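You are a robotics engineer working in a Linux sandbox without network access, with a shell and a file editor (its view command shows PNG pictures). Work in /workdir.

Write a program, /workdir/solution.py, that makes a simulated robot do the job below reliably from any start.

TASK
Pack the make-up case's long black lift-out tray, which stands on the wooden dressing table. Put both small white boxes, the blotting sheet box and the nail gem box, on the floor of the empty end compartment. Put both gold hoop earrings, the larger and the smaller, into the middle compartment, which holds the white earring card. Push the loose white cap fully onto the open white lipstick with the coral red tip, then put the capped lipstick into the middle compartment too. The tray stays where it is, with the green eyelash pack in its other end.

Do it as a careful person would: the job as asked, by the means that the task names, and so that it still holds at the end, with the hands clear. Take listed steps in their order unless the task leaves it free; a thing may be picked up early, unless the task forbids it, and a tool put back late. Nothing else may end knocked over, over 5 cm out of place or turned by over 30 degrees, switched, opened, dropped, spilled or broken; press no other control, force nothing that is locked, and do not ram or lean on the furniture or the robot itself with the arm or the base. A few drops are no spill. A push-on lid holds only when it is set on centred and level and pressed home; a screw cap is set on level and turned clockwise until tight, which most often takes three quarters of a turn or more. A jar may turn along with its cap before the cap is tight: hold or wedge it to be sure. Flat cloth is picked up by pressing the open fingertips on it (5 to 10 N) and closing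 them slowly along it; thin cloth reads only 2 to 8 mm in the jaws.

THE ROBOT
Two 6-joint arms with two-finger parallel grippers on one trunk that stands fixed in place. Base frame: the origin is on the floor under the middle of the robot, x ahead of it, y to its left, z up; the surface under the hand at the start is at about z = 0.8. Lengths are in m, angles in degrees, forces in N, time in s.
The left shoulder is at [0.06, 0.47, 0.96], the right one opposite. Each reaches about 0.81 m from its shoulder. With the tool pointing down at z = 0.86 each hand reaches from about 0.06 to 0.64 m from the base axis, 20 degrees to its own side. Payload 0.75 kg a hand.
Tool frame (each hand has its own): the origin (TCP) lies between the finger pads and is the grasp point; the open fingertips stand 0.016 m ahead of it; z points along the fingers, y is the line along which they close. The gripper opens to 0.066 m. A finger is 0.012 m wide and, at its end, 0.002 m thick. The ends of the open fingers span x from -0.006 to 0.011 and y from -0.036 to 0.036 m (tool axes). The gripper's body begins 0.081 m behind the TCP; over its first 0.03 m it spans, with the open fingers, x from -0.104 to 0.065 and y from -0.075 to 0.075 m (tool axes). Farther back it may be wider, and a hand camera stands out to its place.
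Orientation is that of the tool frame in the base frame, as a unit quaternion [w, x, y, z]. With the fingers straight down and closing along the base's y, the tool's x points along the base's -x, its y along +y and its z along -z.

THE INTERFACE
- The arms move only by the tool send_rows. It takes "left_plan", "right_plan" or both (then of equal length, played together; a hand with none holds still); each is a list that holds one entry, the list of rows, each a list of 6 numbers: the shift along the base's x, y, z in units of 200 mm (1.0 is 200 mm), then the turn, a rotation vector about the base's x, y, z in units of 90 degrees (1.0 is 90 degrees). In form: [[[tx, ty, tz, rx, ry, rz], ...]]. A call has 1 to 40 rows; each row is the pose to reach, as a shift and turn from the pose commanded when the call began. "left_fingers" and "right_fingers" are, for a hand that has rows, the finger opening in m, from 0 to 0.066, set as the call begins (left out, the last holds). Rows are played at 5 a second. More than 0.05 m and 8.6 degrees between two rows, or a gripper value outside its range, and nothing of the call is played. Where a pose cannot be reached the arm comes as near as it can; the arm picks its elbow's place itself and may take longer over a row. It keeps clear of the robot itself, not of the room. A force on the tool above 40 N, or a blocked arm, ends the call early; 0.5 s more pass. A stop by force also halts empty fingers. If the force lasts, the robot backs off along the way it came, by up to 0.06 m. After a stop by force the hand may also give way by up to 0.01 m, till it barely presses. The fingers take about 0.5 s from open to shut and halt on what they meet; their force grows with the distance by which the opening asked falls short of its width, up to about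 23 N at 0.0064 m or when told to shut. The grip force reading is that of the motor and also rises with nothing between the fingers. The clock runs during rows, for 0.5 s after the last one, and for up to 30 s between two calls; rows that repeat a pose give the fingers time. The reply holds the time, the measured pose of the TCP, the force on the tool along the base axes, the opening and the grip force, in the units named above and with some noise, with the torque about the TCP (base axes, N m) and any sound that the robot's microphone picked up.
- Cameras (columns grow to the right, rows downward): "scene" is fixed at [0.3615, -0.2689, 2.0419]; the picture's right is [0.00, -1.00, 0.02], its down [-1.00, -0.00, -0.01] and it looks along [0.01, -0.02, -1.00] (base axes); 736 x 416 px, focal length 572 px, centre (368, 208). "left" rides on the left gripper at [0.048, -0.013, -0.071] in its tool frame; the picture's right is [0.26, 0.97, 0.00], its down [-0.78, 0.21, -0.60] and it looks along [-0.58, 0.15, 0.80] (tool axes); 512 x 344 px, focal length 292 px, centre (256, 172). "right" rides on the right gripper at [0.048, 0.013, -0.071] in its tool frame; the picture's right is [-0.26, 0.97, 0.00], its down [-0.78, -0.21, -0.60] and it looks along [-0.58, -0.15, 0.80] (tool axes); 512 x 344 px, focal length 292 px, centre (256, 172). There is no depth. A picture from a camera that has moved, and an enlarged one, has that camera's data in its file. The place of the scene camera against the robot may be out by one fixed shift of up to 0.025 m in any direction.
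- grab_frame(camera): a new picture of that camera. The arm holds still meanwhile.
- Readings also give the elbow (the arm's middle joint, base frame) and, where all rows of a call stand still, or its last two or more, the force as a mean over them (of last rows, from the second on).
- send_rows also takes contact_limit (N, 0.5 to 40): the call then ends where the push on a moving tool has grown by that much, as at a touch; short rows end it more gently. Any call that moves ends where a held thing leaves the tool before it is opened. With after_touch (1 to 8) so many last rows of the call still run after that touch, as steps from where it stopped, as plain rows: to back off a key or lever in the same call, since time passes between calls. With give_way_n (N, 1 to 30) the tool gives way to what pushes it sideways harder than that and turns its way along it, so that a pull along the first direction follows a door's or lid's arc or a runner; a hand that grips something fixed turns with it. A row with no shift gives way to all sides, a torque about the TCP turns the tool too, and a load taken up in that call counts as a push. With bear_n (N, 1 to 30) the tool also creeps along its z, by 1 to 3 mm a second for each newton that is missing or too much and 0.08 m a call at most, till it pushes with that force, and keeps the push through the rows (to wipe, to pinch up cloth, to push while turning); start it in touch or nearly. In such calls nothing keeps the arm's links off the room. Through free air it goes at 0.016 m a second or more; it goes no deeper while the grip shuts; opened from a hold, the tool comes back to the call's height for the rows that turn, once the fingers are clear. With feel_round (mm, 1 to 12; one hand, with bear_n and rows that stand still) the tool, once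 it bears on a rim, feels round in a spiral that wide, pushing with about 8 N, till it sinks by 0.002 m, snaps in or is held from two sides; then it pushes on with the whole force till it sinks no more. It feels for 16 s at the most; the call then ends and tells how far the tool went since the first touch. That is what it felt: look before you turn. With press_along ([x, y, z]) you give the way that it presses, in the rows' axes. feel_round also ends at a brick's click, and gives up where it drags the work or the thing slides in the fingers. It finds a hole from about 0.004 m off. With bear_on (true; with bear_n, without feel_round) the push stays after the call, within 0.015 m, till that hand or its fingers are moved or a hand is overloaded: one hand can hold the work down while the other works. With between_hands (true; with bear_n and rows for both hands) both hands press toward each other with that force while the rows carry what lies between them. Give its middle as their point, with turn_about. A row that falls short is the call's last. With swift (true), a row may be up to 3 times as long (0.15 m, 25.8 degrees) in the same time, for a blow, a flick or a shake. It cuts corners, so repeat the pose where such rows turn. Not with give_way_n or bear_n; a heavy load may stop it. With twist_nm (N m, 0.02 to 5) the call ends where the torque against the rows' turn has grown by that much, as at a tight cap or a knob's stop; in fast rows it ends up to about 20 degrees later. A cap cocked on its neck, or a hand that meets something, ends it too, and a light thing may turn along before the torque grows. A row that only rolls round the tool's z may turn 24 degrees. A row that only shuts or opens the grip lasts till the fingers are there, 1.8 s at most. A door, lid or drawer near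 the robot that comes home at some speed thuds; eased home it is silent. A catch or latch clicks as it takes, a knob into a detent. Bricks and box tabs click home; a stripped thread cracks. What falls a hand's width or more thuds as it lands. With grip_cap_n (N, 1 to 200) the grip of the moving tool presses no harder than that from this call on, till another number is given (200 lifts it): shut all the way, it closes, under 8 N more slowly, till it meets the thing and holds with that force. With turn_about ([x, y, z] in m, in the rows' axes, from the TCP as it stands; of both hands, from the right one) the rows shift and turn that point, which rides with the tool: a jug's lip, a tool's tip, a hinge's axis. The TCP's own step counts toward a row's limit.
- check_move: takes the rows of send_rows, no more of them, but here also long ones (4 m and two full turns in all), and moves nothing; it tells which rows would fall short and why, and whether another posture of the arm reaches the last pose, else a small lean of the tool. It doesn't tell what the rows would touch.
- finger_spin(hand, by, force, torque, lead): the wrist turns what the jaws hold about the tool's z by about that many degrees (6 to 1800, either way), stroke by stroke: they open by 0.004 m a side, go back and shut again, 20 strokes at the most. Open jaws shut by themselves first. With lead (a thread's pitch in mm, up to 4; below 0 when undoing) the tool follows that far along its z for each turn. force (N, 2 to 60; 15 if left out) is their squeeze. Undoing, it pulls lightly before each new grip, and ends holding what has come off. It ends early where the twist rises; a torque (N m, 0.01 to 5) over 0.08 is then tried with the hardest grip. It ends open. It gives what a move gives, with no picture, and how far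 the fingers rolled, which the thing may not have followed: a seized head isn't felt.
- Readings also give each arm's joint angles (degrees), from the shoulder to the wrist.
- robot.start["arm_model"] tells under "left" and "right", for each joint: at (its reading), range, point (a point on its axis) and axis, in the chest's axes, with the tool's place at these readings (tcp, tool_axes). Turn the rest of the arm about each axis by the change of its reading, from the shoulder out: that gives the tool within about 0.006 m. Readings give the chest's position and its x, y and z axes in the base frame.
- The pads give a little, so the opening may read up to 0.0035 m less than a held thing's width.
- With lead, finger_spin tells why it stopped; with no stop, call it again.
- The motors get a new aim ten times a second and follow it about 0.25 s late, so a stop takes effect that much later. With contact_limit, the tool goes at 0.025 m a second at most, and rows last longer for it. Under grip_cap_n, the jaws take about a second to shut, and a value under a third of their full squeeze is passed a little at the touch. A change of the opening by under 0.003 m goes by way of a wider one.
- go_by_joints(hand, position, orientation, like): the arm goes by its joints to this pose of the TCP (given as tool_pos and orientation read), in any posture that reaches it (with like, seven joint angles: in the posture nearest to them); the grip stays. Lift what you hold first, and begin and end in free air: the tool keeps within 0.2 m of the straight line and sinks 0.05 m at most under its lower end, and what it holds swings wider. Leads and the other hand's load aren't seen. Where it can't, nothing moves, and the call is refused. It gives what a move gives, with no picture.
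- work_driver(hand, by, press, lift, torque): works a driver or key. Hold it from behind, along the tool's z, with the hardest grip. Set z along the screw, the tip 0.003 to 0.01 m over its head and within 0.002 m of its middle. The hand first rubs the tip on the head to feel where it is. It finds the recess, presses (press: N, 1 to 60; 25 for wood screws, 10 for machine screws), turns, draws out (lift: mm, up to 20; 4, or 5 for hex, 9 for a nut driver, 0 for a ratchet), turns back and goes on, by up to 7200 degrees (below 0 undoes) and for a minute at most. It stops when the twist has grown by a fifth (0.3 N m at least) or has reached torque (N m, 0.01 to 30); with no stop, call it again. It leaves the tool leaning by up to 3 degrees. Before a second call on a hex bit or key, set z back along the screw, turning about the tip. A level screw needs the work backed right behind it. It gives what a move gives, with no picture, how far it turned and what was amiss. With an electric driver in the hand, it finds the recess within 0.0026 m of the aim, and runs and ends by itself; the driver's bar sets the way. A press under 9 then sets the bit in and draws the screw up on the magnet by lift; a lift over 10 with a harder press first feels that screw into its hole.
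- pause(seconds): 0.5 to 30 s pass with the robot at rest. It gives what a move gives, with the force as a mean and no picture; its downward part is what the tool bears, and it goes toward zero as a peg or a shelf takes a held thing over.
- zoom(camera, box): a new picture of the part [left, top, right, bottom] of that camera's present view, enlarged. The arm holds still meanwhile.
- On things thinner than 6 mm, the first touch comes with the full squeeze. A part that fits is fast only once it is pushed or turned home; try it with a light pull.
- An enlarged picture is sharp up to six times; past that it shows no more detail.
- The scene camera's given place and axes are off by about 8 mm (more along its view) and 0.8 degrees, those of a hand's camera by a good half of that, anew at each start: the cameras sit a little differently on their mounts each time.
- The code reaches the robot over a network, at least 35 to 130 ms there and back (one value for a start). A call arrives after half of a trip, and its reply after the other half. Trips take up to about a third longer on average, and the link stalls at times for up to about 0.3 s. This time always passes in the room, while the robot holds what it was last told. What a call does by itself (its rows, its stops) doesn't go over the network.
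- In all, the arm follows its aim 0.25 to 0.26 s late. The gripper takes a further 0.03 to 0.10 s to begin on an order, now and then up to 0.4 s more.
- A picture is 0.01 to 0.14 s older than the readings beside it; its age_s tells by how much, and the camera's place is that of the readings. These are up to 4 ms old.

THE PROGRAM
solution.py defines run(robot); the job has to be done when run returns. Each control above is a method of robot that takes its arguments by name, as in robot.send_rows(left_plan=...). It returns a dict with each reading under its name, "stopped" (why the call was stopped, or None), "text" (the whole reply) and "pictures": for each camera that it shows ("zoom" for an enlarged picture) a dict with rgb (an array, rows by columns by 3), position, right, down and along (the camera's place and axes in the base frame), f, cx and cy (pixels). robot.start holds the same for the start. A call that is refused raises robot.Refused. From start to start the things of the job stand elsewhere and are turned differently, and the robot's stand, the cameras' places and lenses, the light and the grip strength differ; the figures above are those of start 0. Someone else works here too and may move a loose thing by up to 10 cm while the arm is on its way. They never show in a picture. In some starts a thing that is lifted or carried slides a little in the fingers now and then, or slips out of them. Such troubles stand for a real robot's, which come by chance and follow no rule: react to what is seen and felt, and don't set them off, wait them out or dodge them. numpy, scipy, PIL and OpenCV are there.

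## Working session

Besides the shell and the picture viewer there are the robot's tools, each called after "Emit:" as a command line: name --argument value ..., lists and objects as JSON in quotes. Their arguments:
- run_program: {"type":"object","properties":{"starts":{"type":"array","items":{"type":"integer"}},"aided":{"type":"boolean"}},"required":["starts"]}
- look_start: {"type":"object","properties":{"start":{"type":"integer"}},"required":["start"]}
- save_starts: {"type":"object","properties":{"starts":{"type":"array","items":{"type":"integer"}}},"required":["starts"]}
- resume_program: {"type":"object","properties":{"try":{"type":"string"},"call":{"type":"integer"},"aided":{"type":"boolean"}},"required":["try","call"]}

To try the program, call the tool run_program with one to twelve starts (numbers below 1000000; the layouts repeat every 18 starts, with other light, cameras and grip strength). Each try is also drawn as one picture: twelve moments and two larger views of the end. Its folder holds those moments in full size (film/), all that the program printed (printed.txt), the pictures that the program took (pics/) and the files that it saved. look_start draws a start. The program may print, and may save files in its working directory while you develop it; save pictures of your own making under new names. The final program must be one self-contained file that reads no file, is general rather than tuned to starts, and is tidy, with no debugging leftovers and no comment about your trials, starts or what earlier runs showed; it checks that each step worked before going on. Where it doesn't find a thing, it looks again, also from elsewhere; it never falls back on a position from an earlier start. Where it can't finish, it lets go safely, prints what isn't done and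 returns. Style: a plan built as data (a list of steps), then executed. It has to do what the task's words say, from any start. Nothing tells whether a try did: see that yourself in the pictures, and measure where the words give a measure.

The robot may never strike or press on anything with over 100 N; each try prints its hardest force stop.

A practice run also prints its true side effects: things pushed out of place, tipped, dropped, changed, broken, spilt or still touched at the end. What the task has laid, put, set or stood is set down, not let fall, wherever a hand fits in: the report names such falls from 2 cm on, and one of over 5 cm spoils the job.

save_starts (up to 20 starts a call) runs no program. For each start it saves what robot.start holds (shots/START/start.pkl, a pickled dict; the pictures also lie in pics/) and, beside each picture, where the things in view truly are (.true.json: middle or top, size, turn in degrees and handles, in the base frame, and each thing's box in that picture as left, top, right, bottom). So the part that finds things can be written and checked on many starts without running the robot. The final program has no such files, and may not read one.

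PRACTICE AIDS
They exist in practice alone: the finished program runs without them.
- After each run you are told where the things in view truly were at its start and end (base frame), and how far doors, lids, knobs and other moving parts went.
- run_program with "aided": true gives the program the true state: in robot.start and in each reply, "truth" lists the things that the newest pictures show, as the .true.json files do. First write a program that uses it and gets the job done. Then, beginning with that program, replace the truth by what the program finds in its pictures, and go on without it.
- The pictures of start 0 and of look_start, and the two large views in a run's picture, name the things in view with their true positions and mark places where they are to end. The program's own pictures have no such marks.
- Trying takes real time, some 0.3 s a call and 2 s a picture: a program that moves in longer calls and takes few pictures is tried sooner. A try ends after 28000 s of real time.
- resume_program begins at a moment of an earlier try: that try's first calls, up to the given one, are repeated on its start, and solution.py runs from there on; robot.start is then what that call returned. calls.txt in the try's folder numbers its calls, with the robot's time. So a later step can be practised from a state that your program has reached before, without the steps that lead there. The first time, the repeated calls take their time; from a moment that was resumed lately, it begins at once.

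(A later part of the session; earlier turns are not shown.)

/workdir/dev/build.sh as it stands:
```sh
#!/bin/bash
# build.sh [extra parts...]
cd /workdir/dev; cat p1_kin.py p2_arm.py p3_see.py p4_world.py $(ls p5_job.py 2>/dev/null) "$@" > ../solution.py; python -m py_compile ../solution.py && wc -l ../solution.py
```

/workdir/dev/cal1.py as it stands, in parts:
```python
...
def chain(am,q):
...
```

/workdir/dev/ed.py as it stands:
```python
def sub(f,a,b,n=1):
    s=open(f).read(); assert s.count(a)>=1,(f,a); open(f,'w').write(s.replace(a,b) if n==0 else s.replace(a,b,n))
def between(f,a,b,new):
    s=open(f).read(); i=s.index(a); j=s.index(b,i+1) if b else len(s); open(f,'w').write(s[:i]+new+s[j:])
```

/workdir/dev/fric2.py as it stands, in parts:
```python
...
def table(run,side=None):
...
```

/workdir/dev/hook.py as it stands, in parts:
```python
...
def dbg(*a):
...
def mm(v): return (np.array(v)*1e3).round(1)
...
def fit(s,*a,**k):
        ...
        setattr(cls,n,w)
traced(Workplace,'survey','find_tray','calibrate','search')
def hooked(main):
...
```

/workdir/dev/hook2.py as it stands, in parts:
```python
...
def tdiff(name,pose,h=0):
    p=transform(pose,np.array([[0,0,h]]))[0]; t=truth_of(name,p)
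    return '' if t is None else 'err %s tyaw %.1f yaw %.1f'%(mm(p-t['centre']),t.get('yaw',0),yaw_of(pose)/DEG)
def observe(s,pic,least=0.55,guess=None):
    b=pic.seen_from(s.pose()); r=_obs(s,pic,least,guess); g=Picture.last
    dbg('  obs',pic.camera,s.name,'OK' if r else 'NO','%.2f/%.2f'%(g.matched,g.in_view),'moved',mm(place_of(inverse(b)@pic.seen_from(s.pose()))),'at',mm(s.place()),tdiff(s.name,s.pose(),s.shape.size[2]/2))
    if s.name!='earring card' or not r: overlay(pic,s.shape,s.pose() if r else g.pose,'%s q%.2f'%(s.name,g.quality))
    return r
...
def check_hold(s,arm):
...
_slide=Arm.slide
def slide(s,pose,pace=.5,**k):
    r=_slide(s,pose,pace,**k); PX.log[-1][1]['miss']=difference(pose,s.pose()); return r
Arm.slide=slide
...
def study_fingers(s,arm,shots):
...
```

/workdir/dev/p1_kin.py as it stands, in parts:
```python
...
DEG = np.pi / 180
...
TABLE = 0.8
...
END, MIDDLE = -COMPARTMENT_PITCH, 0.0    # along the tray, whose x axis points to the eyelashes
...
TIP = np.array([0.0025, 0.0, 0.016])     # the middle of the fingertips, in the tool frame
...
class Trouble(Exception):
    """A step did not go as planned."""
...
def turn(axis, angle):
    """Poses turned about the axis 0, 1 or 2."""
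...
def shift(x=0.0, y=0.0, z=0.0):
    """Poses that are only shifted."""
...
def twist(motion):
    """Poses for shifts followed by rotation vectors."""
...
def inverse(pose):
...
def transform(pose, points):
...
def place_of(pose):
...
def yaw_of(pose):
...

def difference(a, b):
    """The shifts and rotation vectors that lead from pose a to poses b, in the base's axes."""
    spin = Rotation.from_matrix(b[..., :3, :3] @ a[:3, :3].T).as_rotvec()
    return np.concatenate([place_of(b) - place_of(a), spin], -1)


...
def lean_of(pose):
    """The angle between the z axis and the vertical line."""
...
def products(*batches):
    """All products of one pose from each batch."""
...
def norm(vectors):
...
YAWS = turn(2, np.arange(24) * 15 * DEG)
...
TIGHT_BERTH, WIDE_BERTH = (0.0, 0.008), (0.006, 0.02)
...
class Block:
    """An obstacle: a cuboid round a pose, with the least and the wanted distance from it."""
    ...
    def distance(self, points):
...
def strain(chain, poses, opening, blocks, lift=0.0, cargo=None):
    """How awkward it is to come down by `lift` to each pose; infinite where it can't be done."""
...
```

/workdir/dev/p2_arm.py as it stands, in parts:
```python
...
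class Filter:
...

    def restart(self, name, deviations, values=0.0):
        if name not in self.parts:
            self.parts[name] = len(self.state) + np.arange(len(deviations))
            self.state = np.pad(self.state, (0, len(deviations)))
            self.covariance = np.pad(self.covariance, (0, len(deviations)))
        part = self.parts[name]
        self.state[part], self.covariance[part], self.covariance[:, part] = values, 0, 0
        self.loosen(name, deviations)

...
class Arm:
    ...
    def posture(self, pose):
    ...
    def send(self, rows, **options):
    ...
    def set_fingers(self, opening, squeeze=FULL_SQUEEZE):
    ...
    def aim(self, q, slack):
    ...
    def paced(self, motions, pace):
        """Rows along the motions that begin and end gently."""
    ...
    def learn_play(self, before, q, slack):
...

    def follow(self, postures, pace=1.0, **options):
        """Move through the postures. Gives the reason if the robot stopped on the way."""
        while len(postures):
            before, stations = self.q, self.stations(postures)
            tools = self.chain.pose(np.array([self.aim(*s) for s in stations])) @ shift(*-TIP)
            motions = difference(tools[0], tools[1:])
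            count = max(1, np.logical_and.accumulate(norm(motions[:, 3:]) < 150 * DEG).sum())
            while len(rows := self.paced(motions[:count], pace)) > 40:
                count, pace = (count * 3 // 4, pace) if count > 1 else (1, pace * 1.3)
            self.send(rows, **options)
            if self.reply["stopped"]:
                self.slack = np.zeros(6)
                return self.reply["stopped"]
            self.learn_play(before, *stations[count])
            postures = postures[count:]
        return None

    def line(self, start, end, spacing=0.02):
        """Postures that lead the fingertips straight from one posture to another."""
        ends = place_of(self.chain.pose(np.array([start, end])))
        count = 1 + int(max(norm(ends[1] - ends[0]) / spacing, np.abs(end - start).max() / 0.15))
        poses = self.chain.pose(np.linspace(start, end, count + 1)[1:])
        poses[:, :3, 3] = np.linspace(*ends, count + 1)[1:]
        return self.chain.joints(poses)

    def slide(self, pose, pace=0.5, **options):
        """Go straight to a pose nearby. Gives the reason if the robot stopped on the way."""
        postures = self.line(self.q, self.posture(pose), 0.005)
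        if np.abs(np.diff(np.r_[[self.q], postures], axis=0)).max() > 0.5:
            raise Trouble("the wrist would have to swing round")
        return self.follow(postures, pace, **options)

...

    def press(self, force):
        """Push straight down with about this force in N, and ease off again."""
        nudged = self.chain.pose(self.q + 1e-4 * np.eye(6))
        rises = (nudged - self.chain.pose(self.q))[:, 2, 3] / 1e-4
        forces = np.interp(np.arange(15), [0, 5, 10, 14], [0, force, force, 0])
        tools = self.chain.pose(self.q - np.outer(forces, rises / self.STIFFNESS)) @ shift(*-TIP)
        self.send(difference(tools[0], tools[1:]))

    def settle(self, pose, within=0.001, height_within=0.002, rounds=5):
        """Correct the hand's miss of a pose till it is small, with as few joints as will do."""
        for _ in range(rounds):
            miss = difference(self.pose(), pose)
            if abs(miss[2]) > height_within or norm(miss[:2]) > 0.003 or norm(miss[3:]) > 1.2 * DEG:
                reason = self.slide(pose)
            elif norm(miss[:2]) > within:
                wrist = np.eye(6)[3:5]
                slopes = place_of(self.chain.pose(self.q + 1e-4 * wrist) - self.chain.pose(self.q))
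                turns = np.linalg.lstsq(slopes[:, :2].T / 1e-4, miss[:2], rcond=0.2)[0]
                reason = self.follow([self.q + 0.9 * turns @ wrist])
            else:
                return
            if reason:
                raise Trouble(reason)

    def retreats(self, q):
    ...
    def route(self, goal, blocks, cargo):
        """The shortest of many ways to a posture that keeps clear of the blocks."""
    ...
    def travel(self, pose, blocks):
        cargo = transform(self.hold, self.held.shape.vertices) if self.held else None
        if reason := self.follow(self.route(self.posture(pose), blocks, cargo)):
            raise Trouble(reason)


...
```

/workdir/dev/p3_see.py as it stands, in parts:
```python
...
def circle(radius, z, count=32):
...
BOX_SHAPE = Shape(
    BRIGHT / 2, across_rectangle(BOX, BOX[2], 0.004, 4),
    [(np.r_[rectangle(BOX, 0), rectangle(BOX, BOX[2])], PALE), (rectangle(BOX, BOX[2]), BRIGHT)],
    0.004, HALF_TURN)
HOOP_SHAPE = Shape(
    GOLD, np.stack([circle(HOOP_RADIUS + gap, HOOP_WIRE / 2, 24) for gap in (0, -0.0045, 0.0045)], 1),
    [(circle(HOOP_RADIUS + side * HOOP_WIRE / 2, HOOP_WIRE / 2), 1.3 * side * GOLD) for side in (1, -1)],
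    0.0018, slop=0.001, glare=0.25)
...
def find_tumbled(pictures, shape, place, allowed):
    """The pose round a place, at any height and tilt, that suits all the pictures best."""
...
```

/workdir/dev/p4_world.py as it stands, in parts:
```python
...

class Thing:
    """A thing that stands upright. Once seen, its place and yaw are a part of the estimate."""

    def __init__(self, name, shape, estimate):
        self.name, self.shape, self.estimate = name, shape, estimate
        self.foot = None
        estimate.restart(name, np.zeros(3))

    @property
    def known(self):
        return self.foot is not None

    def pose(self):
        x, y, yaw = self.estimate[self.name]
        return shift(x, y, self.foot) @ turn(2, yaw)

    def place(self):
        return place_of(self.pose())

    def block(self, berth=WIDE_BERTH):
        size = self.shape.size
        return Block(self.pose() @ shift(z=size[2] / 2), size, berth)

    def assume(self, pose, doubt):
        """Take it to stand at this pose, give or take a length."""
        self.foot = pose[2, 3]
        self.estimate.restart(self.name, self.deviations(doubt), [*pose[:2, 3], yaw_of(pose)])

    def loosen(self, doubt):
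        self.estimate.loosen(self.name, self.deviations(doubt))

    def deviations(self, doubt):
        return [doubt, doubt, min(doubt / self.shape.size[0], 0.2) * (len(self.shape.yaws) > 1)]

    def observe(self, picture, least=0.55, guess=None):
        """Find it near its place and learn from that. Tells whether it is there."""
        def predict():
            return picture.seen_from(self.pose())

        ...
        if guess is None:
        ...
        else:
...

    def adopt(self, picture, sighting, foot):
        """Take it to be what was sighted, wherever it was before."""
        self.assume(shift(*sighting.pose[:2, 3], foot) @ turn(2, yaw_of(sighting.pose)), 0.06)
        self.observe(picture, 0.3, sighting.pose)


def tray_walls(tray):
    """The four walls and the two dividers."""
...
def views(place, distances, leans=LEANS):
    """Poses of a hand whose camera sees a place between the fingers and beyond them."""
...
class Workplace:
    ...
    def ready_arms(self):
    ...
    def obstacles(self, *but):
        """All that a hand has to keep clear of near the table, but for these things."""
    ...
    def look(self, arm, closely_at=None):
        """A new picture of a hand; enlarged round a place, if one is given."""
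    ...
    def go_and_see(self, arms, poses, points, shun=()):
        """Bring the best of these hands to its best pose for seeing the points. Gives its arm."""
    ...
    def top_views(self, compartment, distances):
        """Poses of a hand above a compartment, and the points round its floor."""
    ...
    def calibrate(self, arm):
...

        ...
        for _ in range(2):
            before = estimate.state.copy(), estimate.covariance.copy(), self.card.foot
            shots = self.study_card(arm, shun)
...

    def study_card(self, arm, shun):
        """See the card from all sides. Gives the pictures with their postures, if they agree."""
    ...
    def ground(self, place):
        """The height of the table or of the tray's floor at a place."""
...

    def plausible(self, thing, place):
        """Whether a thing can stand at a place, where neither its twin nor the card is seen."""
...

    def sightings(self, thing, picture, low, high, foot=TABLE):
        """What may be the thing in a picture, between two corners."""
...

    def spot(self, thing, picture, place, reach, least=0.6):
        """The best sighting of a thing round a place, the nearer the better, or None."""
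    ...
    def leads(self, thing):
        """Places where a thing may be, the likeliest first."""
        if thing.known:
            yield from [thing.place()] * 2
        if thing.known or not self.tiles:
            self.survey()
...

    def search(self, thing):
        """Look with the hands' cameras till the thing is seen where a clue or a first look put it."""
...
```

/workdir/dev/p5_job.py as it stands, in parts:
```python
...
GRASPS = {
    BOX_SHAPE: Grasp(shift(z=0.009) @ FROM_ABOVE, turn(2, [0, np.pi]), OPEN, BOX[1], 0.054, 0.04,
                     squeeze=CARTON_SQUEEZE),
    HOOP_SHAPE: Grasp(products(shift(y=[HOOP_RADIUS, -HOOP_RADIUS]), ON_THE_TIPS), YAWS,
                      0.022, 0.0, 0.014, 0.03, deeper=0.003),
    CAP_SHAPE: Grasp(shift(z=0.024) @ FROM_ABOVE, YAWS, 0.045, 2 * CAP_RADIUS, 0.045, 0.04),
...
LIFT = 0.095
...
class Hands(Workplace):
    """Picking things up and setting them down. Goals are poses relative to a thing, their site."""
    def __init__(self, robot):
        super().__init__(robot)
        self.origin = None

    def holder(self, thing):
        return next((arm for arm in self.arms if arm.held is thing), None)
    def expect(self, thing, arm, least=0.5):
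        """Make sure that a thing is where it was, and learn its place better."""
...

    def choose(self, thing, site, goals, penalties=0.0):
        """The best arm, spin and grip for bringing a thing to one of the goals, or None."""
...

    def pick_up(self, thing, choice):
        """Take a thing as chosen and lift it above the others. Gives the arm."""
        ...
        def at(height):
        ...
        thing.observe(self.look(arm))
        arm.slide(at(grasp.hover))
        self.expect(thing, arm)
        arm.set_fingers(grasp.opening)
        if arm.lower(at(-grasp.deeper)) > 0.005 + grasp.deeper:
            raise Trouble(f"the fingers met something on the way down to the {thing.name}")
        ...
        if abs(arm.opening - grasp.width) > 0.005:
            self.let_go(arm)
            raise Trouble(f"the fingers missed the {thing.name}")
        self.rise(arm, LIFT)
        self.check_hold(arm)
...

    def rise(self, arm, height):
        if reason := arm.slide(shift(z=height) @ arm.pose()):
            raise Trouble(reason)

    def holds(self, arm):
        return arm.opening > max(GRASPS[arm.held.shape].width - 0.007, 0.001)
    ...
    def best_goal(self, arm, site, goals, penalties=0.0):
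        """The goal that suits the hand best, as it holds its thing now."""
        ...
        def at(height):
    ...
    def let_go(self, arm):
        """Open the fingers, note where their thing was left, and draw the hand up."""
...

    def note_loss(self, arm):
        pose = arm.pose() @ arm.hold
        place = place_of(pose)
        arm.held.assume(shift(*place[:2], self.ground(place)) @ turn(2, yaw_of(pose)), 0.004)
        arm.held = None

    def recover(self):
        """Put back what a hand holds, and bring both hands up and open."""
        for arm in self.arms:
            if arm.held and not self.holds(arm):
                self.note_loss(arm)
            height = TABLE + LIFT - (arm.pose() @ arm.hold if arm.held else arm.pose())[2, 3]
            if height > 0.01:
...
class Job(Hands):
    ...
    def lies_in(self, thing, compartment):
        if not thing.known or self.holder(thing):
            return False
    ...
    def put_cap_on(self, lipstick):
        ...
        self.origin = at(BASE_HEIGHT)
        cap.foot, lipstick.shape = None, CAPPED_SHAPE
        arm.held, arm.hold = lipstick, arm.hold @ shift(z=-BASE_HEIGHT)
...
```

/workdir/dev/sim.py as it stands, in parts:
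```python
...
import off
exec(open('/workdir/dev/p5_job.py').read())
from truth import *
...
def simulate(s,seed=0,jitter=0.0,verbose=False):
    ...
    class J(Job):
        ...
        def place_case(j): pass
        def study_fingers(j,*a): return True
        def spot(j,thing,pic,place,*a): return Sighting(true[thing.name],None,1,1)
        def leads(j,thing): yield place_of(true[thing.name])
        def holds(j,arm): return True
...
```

```bash
cd /workdir/dev; python - <<'E'
from ed import *
# --- stops always raise
between('p2_arm.py','    def follow(self','    def line(','''    def follow(self, postures, pace=1.0):
        """Move through the postures."""
        while len(postures):
            before, stations = self.q, self.stations(postures)
            tools = self.chain.pose(np.array([self.aim(*s) for s in stations])) @ shift(*-TIP)
            motions = difference(tools[0], tools[1:])
            count = max(1, np.logical_and.accumulate(norm(motions[:, 3:]) < 150 * DEG).sum())
            while len(rows := self.paced(motions[:count], pace)) > 40:
                count, pace = (count * 3 // 4, pace) if count > 1 else (1, pace * 1.3)
            self.send(rows)
            if self.reply["stopped"]:
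                self.slack = np.zeros(6)
                raise Trouble(self.reply["stopped"])
            self.learn_play(before, *stations[count])
            postures = postures[count:]

''')
between('p2_arm.py','    def slide(self','    def press(','''    def slide(self, pose, pace=0.5):
        """Go straight to a pose nearby."""
        postures = self.line(self.q, self.posture(pose), 0.005)
        if np.abs(np.diff(np.r_[[self.q], postures], axis=0)).max() > 0.5:
            raise Trouble("the wrist would have to swing round")
        self.follow(postures, pace)

    def rise(self, height):
        self.slide(shift(z=height) @ self.pose())

    def lower(self, pose):
        """Go down in short stages till there or held up. Gives the height that is left."""
        left = self.pose()[2, 3] - pose[2, 3]
        for height in np.linspace(left, 0, 2 + int(abs(left) / self.STAGE))[1:]:
            self.slide(shift(z=height) @ pose, 0.3)
            left = self.pose()[2, 3] - pose[2, 3]
            if left - height > self.STAGE / 2:
                break
        if (leaning := left - height - self.TOUCH) > 0.001:
            self.send(np.outer([0.5, 1], [0, 0, leaning, 0, 0, 0]))
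        return left

''')
sub('p2_arm.py','reason = self.slide(pose)','self.slide(pose)')
sub('p2_arm.py','reason = self.follow([self.q','self.follow([self.q')
sub('p2_arm.py','''            if reason:
                raise Trouble(reason)
''','')
sub('p2_arm.py','''        if reason := self.follow(self.route(self.posture(pose), blocks, cargo)):
            raise Trouble(reason)
''','''        self.follow(self.route(self.posture(pose), blocks, cargo))
''')
sub('p5_job.py','''    def rise(self, arm, height):
        if reason := arm.slide(shift(z=height) @ arm.pose()):
            raise Trouble(reason)

''','')
sub('p5_job.py','self.rise(arm, ','arm.rise(',0)

# --- things at any pose
between('p4_world.py','class Thing:','    def observe(','''class Thing:
    """A thing on the table. Its part of the estimate is how far it is from its anchor.

    It counts as fallen from when it slips out of a hand till it has been set down in the tray.
    """

    def __init__(self, name, shape, estimate):
        self.name, self.shape, self.estimate = name, shape, estimate
        self.anchor, self.fallen = None, False
        estimate.restart(name, np.zeros(6))

    @property
    def known(self):
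        return self.anchor is not None

    def pose(self):
        return self.anchor @ twist(self.estimate[self.name])

    def place(self):
        return place_of(self.pose())

    def block(self, berth=WIDE_BERTH):
        size = self.shape.size
        return Block(self.pose() @ shift(z=size[2] / 2), size, berth)

    def assume(self, pose, doubt, level=True):
        """Take it to be at this pose, give or take a length; if level, its height is sure."""
        self.anchor = pose
        self.estimate.restart(self.name, np.zeros(6))
        self.loosen(doubt, level)

    def loosen(self, doubt, level=True):
        angle = min(doubt / self.shape.size[0], 0.2)
        free = [True, True, not level, not level, not level, len(self.shape.yaws) > 1]
        self.estimate.loosen(self.name, np.repeat([doubt, angle], 3) * free)

''')
sub('p4_world.py','''        self.assume(shift(*sighting.pose[:2, 3], foot) @ turn(2, yaw_of(sighting.pose)), 0.06)
''','''        self.assume(upright(sighting.pose, foot), 0.06)
''')
sub('p1_kin.py','''def difference(a, b):''','''def upright(pose, height):
    """The level pose at this height that is nearest to a pose."""
    return shift(*pose[:2, 3], height) @ turn(2, yaw_of(pose))


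def difference(a, b):''')
sub('p4_world.py','self.card.foot','self.card.anchor',0)
sub('p5_job.py','cap.foot,','cap.anchor,')
sub('p2_arm.py','def restart(self, name, deviations, values=0.0):','def restart(self, name, deviations):')
sub('p2_arm.py','self.state[part], self.covariance[part], self.covariance[:, part] = values, 0, 0','self.state[part] = self.covariance[part] = self.covariance[:, part] = 0')
between('p4_world.py','    def plausible(','    def sightings(','''    def twins(self, thing):
        return [other for other in self.things.values()
                if other.known and other is not thing and other.shape is thing.shape]

    def vacant(self, thing, places):
        """Whether its twin isn't at each place."""
        gaps = [norm(places - twin.place()) for twin in self.twins(thing)]
        return np.min(gaps + [np.ones(len(places))], 0) > 0.01

    def plausible(self, thing, place):
        """Whether a thing can stand at a place, where neither its twin nor the card is seen."""
        clearance = min(wall.distance(place) for wall in tray_walls(self.tray.pose()))
        left_there = thing.known and norm(thing.place() - place) < 0.05
        on_card = thing.shape is not HOOP_SHAPE and self.card.block().distance(place) < 0.005
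        return (clearance > thing.shape.size[1] / 2 - 0.008 and (left_there or not on_card)
                and self.vacant(thing, place[None])[0])

''')
sub('p4_world.py','''        """Places where a thing may be, the likeliest first."""
        if thing.known:
            yield from [thing.place()] * 2
''','''        """Places where a thing may be: where the scene camera suggests, then all round."""
''')
between('p4_world.py','    def search(self, thing):',None,'''    def look_anew(self, place, shun, distances=(0.12, 0.16)):
        """A picture of a place from a posture unlike the shunned ones, which it then joins."""
        arm = self.go_and_see(self.ready_arms, views(place, distances),
                              place + circle(0.04, 0.01, 8), shun)
        shun.append(arm.q)
        return self.look(arm)

    def search_at(self, thing, places):
        """Look till a thing is seen standing where a lead or a first look put it."""
        shun = []
        for place in places:
            with suppress(Trouble):
                for _ in range(2):
                    picture = self.look_anew(place, shun)
                    if not (sighting := self.spot(thing, picture, place, 0.14)):
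                        break
                    expected, place = place, place_of(sighting.pose)
                    if norm(place[:2] - expected[:2]) < 0.025:
                        thing.adopt(picture, sighting, self.ground(place))
                        return True
        return False

    def search_level(self, thing):
        return thing.known and self.search_at(thing, [thing.place()] * 2)

    def search_tumbled(self, thing):
        """Look from more and more sides for a thing that may lie tilted or on top of another."""
        if not thing.known or thing.shape not in (BOX_SHAPE, HOOP_SHAPE):
            return False
        place, shun, pictures = np.r_[thing.place()[:2], TABLE + 0.02], [], []
        with suppress(Trouble):
            for count in (3, 2, 2):
                pictures += [self.look_anew(place, shun, [0.16]) for _ in range(count)]
                pose = find_tumbled(pictures, thing.shape, place, lambda at: self.vacant(thing, at))
                spread = np.diag(np.repeat([0.002, 0.05], 3))
                clear = [picture for picture in pictures
                         if picture.fit(thing.shape, pose, spread).quality > 0.75]
                if len(clear) >= 2:
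                    thing.assume(pose, 0.005, level=False)
                    return any([thing.observe(picture) for picture in clear])
        return False

    def search(self, thing):
        """Find a thing with the hands' cameras, first where it was and then everywhere."""
        ways = [self.search_level, self.search_tumbled][::-1 if thing.fallen else 1]
        if not (any(way(thing) for way in ways) or self.search_at(thing, self.leads(thing))):
            raise Trouble(f"the {thing.name} can't be found")
''')
sub('p5_job.py','deeper=0.003','deeper=0.004')
sub('p5_job.py','''        self.origin = None

''','''        self.origin, self.tried = None, []

''')
between('p5_job.py','    def choose(self','    def pick_up(','''    def qualms(self, thing, hands):
        """What speaks against each grip: it was tried before, lies low or would catch the twin."""
        places = place_of(hands)
        qualms = (places[:, 2].max() - places[:, 2]) / 0.02
        for hand in self.tried:
            qualms += 2 * (norm(difference(hand, hands) / np.repeat([0.015, 25 * DEG], 3)) < 1)
        for twin in self.twins(thing):
            qualms += 4 * (norm(places[:, None] - transform(twin.pose(), twin.shape.vertices)).min(1) < 0.014)
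        return qualms

    def choose(self, thing, site, goals, penalties=0.0):
        """The best arm, spin and grip for bringing a thing to one of the goals, or None."""
        grasp, blocks = GRASPS[thing.shape], self.obstacles(thing, site)
        takes = products(shift(z=grasp.deeper) @ thing.pose(), grasp.spins, grasp.grips)
        leaves, qualms, costs = products(site.pose(), goals, grasp.grips), self.qualms(thing, takes), []
        for arm in self.ready_arms:
            taking = strain(arm.chain, takes, grasp.opening, blocks, LIFT) + qualms
            leaving = strain(arm.chain, leaves, grasp.ajar, blocks, LIFT).reshape(len(goals), -1)
            costs.append(taking.reshape(len(grasp.spins), -1) + (leaving.T + penalties).min(1))
        if np.isinf(np.min(costs)):
            return None
        which, spin, grip = np.unravel_index(np.argmin(costs), np.shape(costs))
        return self.ready_arms[which], grasp.spins[spin], grasp.grips[grip]

''')
sub('p5_job.py','''        arm.slide(at(grasp.hover))
        self.expect(thing, arm)
        arm.set_fingers(grasp.opening)
''','''        self.tried.append(at(0))
        arm.set_fingers(grasp.opening)
        arm.slide(at(grasp.hover))
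        self.expect(thing, arm)
''')
sub('p5_job.py','''        self.let_go(arm)
        self.tray.loosen(0.0005)
''','''        thing.fallen = False
        self.let_go(arm)
        self.tray.loosen(0.0005)
''')
between('p5_job.py','    def note_loss(','            height = TABLE + LIFT','''    def note_loss(self, arm):
        pose = arm.pose() @ arm.hold
        arm.held.assume(upright(pose, self.ground(place_of(pose))), 0.004)
        arm.held = None

    def recover(self):
        """Put back what a hand holds, and bring both hands up and open."""
        for arm in self.arms:
            if arm.held and not self.holds(arm):
                arm.held.fallen = True
                self.note_loss(arm)
''')
sub('p5_job.py','if not thing.known or self.holder(thing):','if not thing.known or thing.fallen or self.holder(thing):')
sub('hook2.py','''def slide(s,pose,pace=.5,**k):
    r=_slide(s,pose,pace,**k)''','''def slide(s,pose,pace=.5):
    r=_slide(s,pose,pace)''')
sub('hook.py',"'calibrate','search')","'calibrate','search','search_tumbled')")
sub('hook2.py',"'at',mm(s.place()),tdiff(s.name,s.pose(),s.shape.size[2]/2))","'at',mm(s.place()),tdiff(s.name,s.pose(),s.shape.size[2]/2),'lean %.0f'%(lean_of(s.pose())/DEG))")
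sub('hook2.py',"'err %s tyaw %.1f yaw %.1f'%(mm(p-t['centre']),t.get('yaw',0),yaw_of(pose)/DEG)","'err %s tyaw %.0f yaw %.0f ttilt %s'%(mm(p-t['centre']),t.get('yaw',0),yaw_of(pose)/DEG,t.get('tilt'))")
E
grep -n "obstacles(thing, site)" -B3 -A3 p5_job.py | head -20; grep -n "def obstacles" -A8 p4_world.py; python sim.py '[0,3,6,8]' '[0]'
```

```text
66-
67-    def choose(self, thing, site, goals, penalties=0.0):
68-        """The best arm, spin and grip for bringing a thing to one of the goals, or None."""
69:        grasp, blocks = GRASPS[thing.shape], self.obstacles(thing, site)
70-        takes = products(shift(z=grasp.deeper) @ thing.pose(), grasp.spins, grasp.grips)
71-        leaves, qualms, costs = products(site.pose(), goals, grasp.grips), self.qualms(thing, takes), []
72-        for arm in self.ready_arms:
121:    def obstacles(self, *but):
122-        """All that a hand has to keep clear of near the table, but for these things."""
123-        things = [thing for thing in self.things.values()
124-                  if thing.known and thing not in but and thing.shape.size[2] > 0.01]
125-        return (self.furniture() + tray_walls(self.tray.pose())
126-                + [thing.block(TIGHT_BERTH if thing.shape is BOX_SHAPE else WIDE_BERTH) for thing in things])
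127-
128-    def travel(self, arm, pose):
129-        """Move an arm above the things on the table, with the other one out of the way."""Traceback (most recent call last):
  File "/workdir/dev/sim.py", line 50, in <module>
    for seed in eval(sys.argv[2]): simulate(s,seed,float(sys.argv[3]) if len(sys.argv)>3 else 0)
                                   ~~~~~~~~^^^^^^^^^^^^^^^^^^^^^^^^^^^^^^^^^^^^^^^^^^^^^^^^^^^^^
  File "/workdir/dev/sim.py", line 45, in simulate
    t0=time.time(); j.get_ready(); log.append('ready '+''.join(a.side[0] for a in j.ready_arms)); ok=not execute(j,PLAN)
                    ~~~~~~~~~~~^^
  File "<string>", line 221, in get_ready
off.Trouble: no arm could be calibrated
```

```bash
cd /workdir/dev; python - <<'E'
from ed import *
sub('sim.py',"        def study_fingers(j,*a): return True\n","        def study_fingers(j,*a): return True\n        def study_card(j,arm,shun): j.card.assume(true['earring card'],.001); j.go_and_see([arm],*j.top_views(MIDDLE,[.2])); return [(arm.first_picture,arm.q)]\n")
E
python sim.py '[0,3,6,8]' '[0]'
cat > x_inj.py <<'E'

_pu=Hands.pick_up; DROPS=Counter(); RNG=None
def pick_up(job,thing,choice):
    global RNG
    arm=_pu(job,thing,choice); st=job.robot.start
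    if RNG is None: RNG=np.random.default_rng(int(abs(st['left_tool_pos'][0])*1e4)+int(abs(st['right_contact_force'][0])*10)+5)
    if thing.shape is HOOP_SHAPE and DROPS[thing.name]<2:
        DROPS[thing.name]+=1
        for _ in range(40):
            goals=shift(RNG.uniform(-.2,.2),RNG.uniform(-.065,.065),.06)@YAWS
            try: g=job.best_goal(arm,job.tray,goals); break
            except Trouble: pass
        job.travel(arm,shift(z=.04)@job.tray.pose()@g@inverse(arm.hold))
        arm.set_fingers(.02); arm.set_fingers(0); dbg('INJECT',mm(place_of(g))); job.check_hold(arm)
    return arm
Hands.pick_up=pick_up
E
./build.sh hook.py hook2.py x_inj.py
```

```text
0 0 OK t=226 cpu 8 ready r | r0 | r15 | r15 | r0 | r0
3 0 OK t=283 cpu 7 ready lr | l5 | l0 | l0 | r25 | r0 | While trying to put the capped lipstick into the middle compartment: the hand can't bring the lipstick to its place. | r20
6 0 OK t=295 cpu 8 ready lr | l5 | r0 | l5 | r0 | l10 | r0 | r10
8 0 OK t=232 cpu 5 ready lr | l5 | l0 | l30 | r0 | r0
1911 ../solution.py
```

```bash
cd /workdir/dev; ls; wc -l p1_kin.py p2_arm.py p3_see.py p4_world.py p5_job.py; cat build.sh; cat x_inj.py; rm -rf /workdir/dev_bak4; cp -r /workdir/dev /workdir/dev_bak4; df -h /workdir | tail -1
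```

```text
base0.py
build.sh
cal0.py
cal1.py
ed.py
fake.py
fric0.py
fric1.py
fric2.py
gather.py
hook.py
hook0.py
hook2.py
mkfall.py
mkset.py
off.py
p1_kin.py
p2_arm.py
p3_see.py
p4_world.py
p5_job.py
sh.py
sim.py
t_cal2.py
t_cal3.py
t_cal4.py
t_cal5.py
t_cp.py
t_cp2.py
t_desc.py
t_dim.py
t_f3.py
t_fall.py
t_fing.py
t_fing2.py
t_held.py
t_k.py
t_look.py
t_plan0.py
t_plan1.py
t_reg.py
t_scene.py
t_see0.py
t_show.py
t_sl.py
t_sl2.py
t_st.py
t_w1.py
truth.py
v.py
x_cap.py
x_drop.py
x_hoop.py
x_inj.py
  285 p1_kin.py
  276 p2_arm.py
  346 p3_see.py
  405 p4_world.py
  461 p5_job.py
 1773 total
#!/bin/bash
# build.sh [extra parts...]
cd /workdir/dev; cat p1_kin.py p2_arm.py p3_see.py p4_world.py $(ls p5_job.py 2>/dev/null) "$@" > ../solution.py; python -m py_compile ../solution.py && wc -l ../solution.py

_pu=Hands.pick_up; DROPS=Counter(); RNG=None
def pick_up(job,thing,choice):
    global RNG
    arm=_pu(job,thing,choice); st=job.robot.start
    if RNG is None: RNG=np.random.default_rng(int(abs(st['left_tool_pos'][0])*1e4)+int(abs(st['right_contact_force'][0])*10)+5)
    if thing.shape is HOOP_SHAPE and DROPS[thing.name]<2:
        DROPS[thing.name]+=1
        for _ in range(40):
            goals=shift(RNG.uniform(-.2,.2),RNG.uniform(-.065,.065),.06)@YAWS
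            try: g=job.best_goal(arm,job.tray,goals); break
            except Trouble: pass
        job.travel(arm,shift(z=.04)@job.tray.pose()@g@inverse(arm.hold))
        arm.set_fingers(.02); arm.set_fingers(0); dbg('INJECT',mm(place_of(g))); job.check_hold(arm)
    return arm
Hands.pick_up=pick_up
/dev/vda        252G  4.2G   78G   6% /
```

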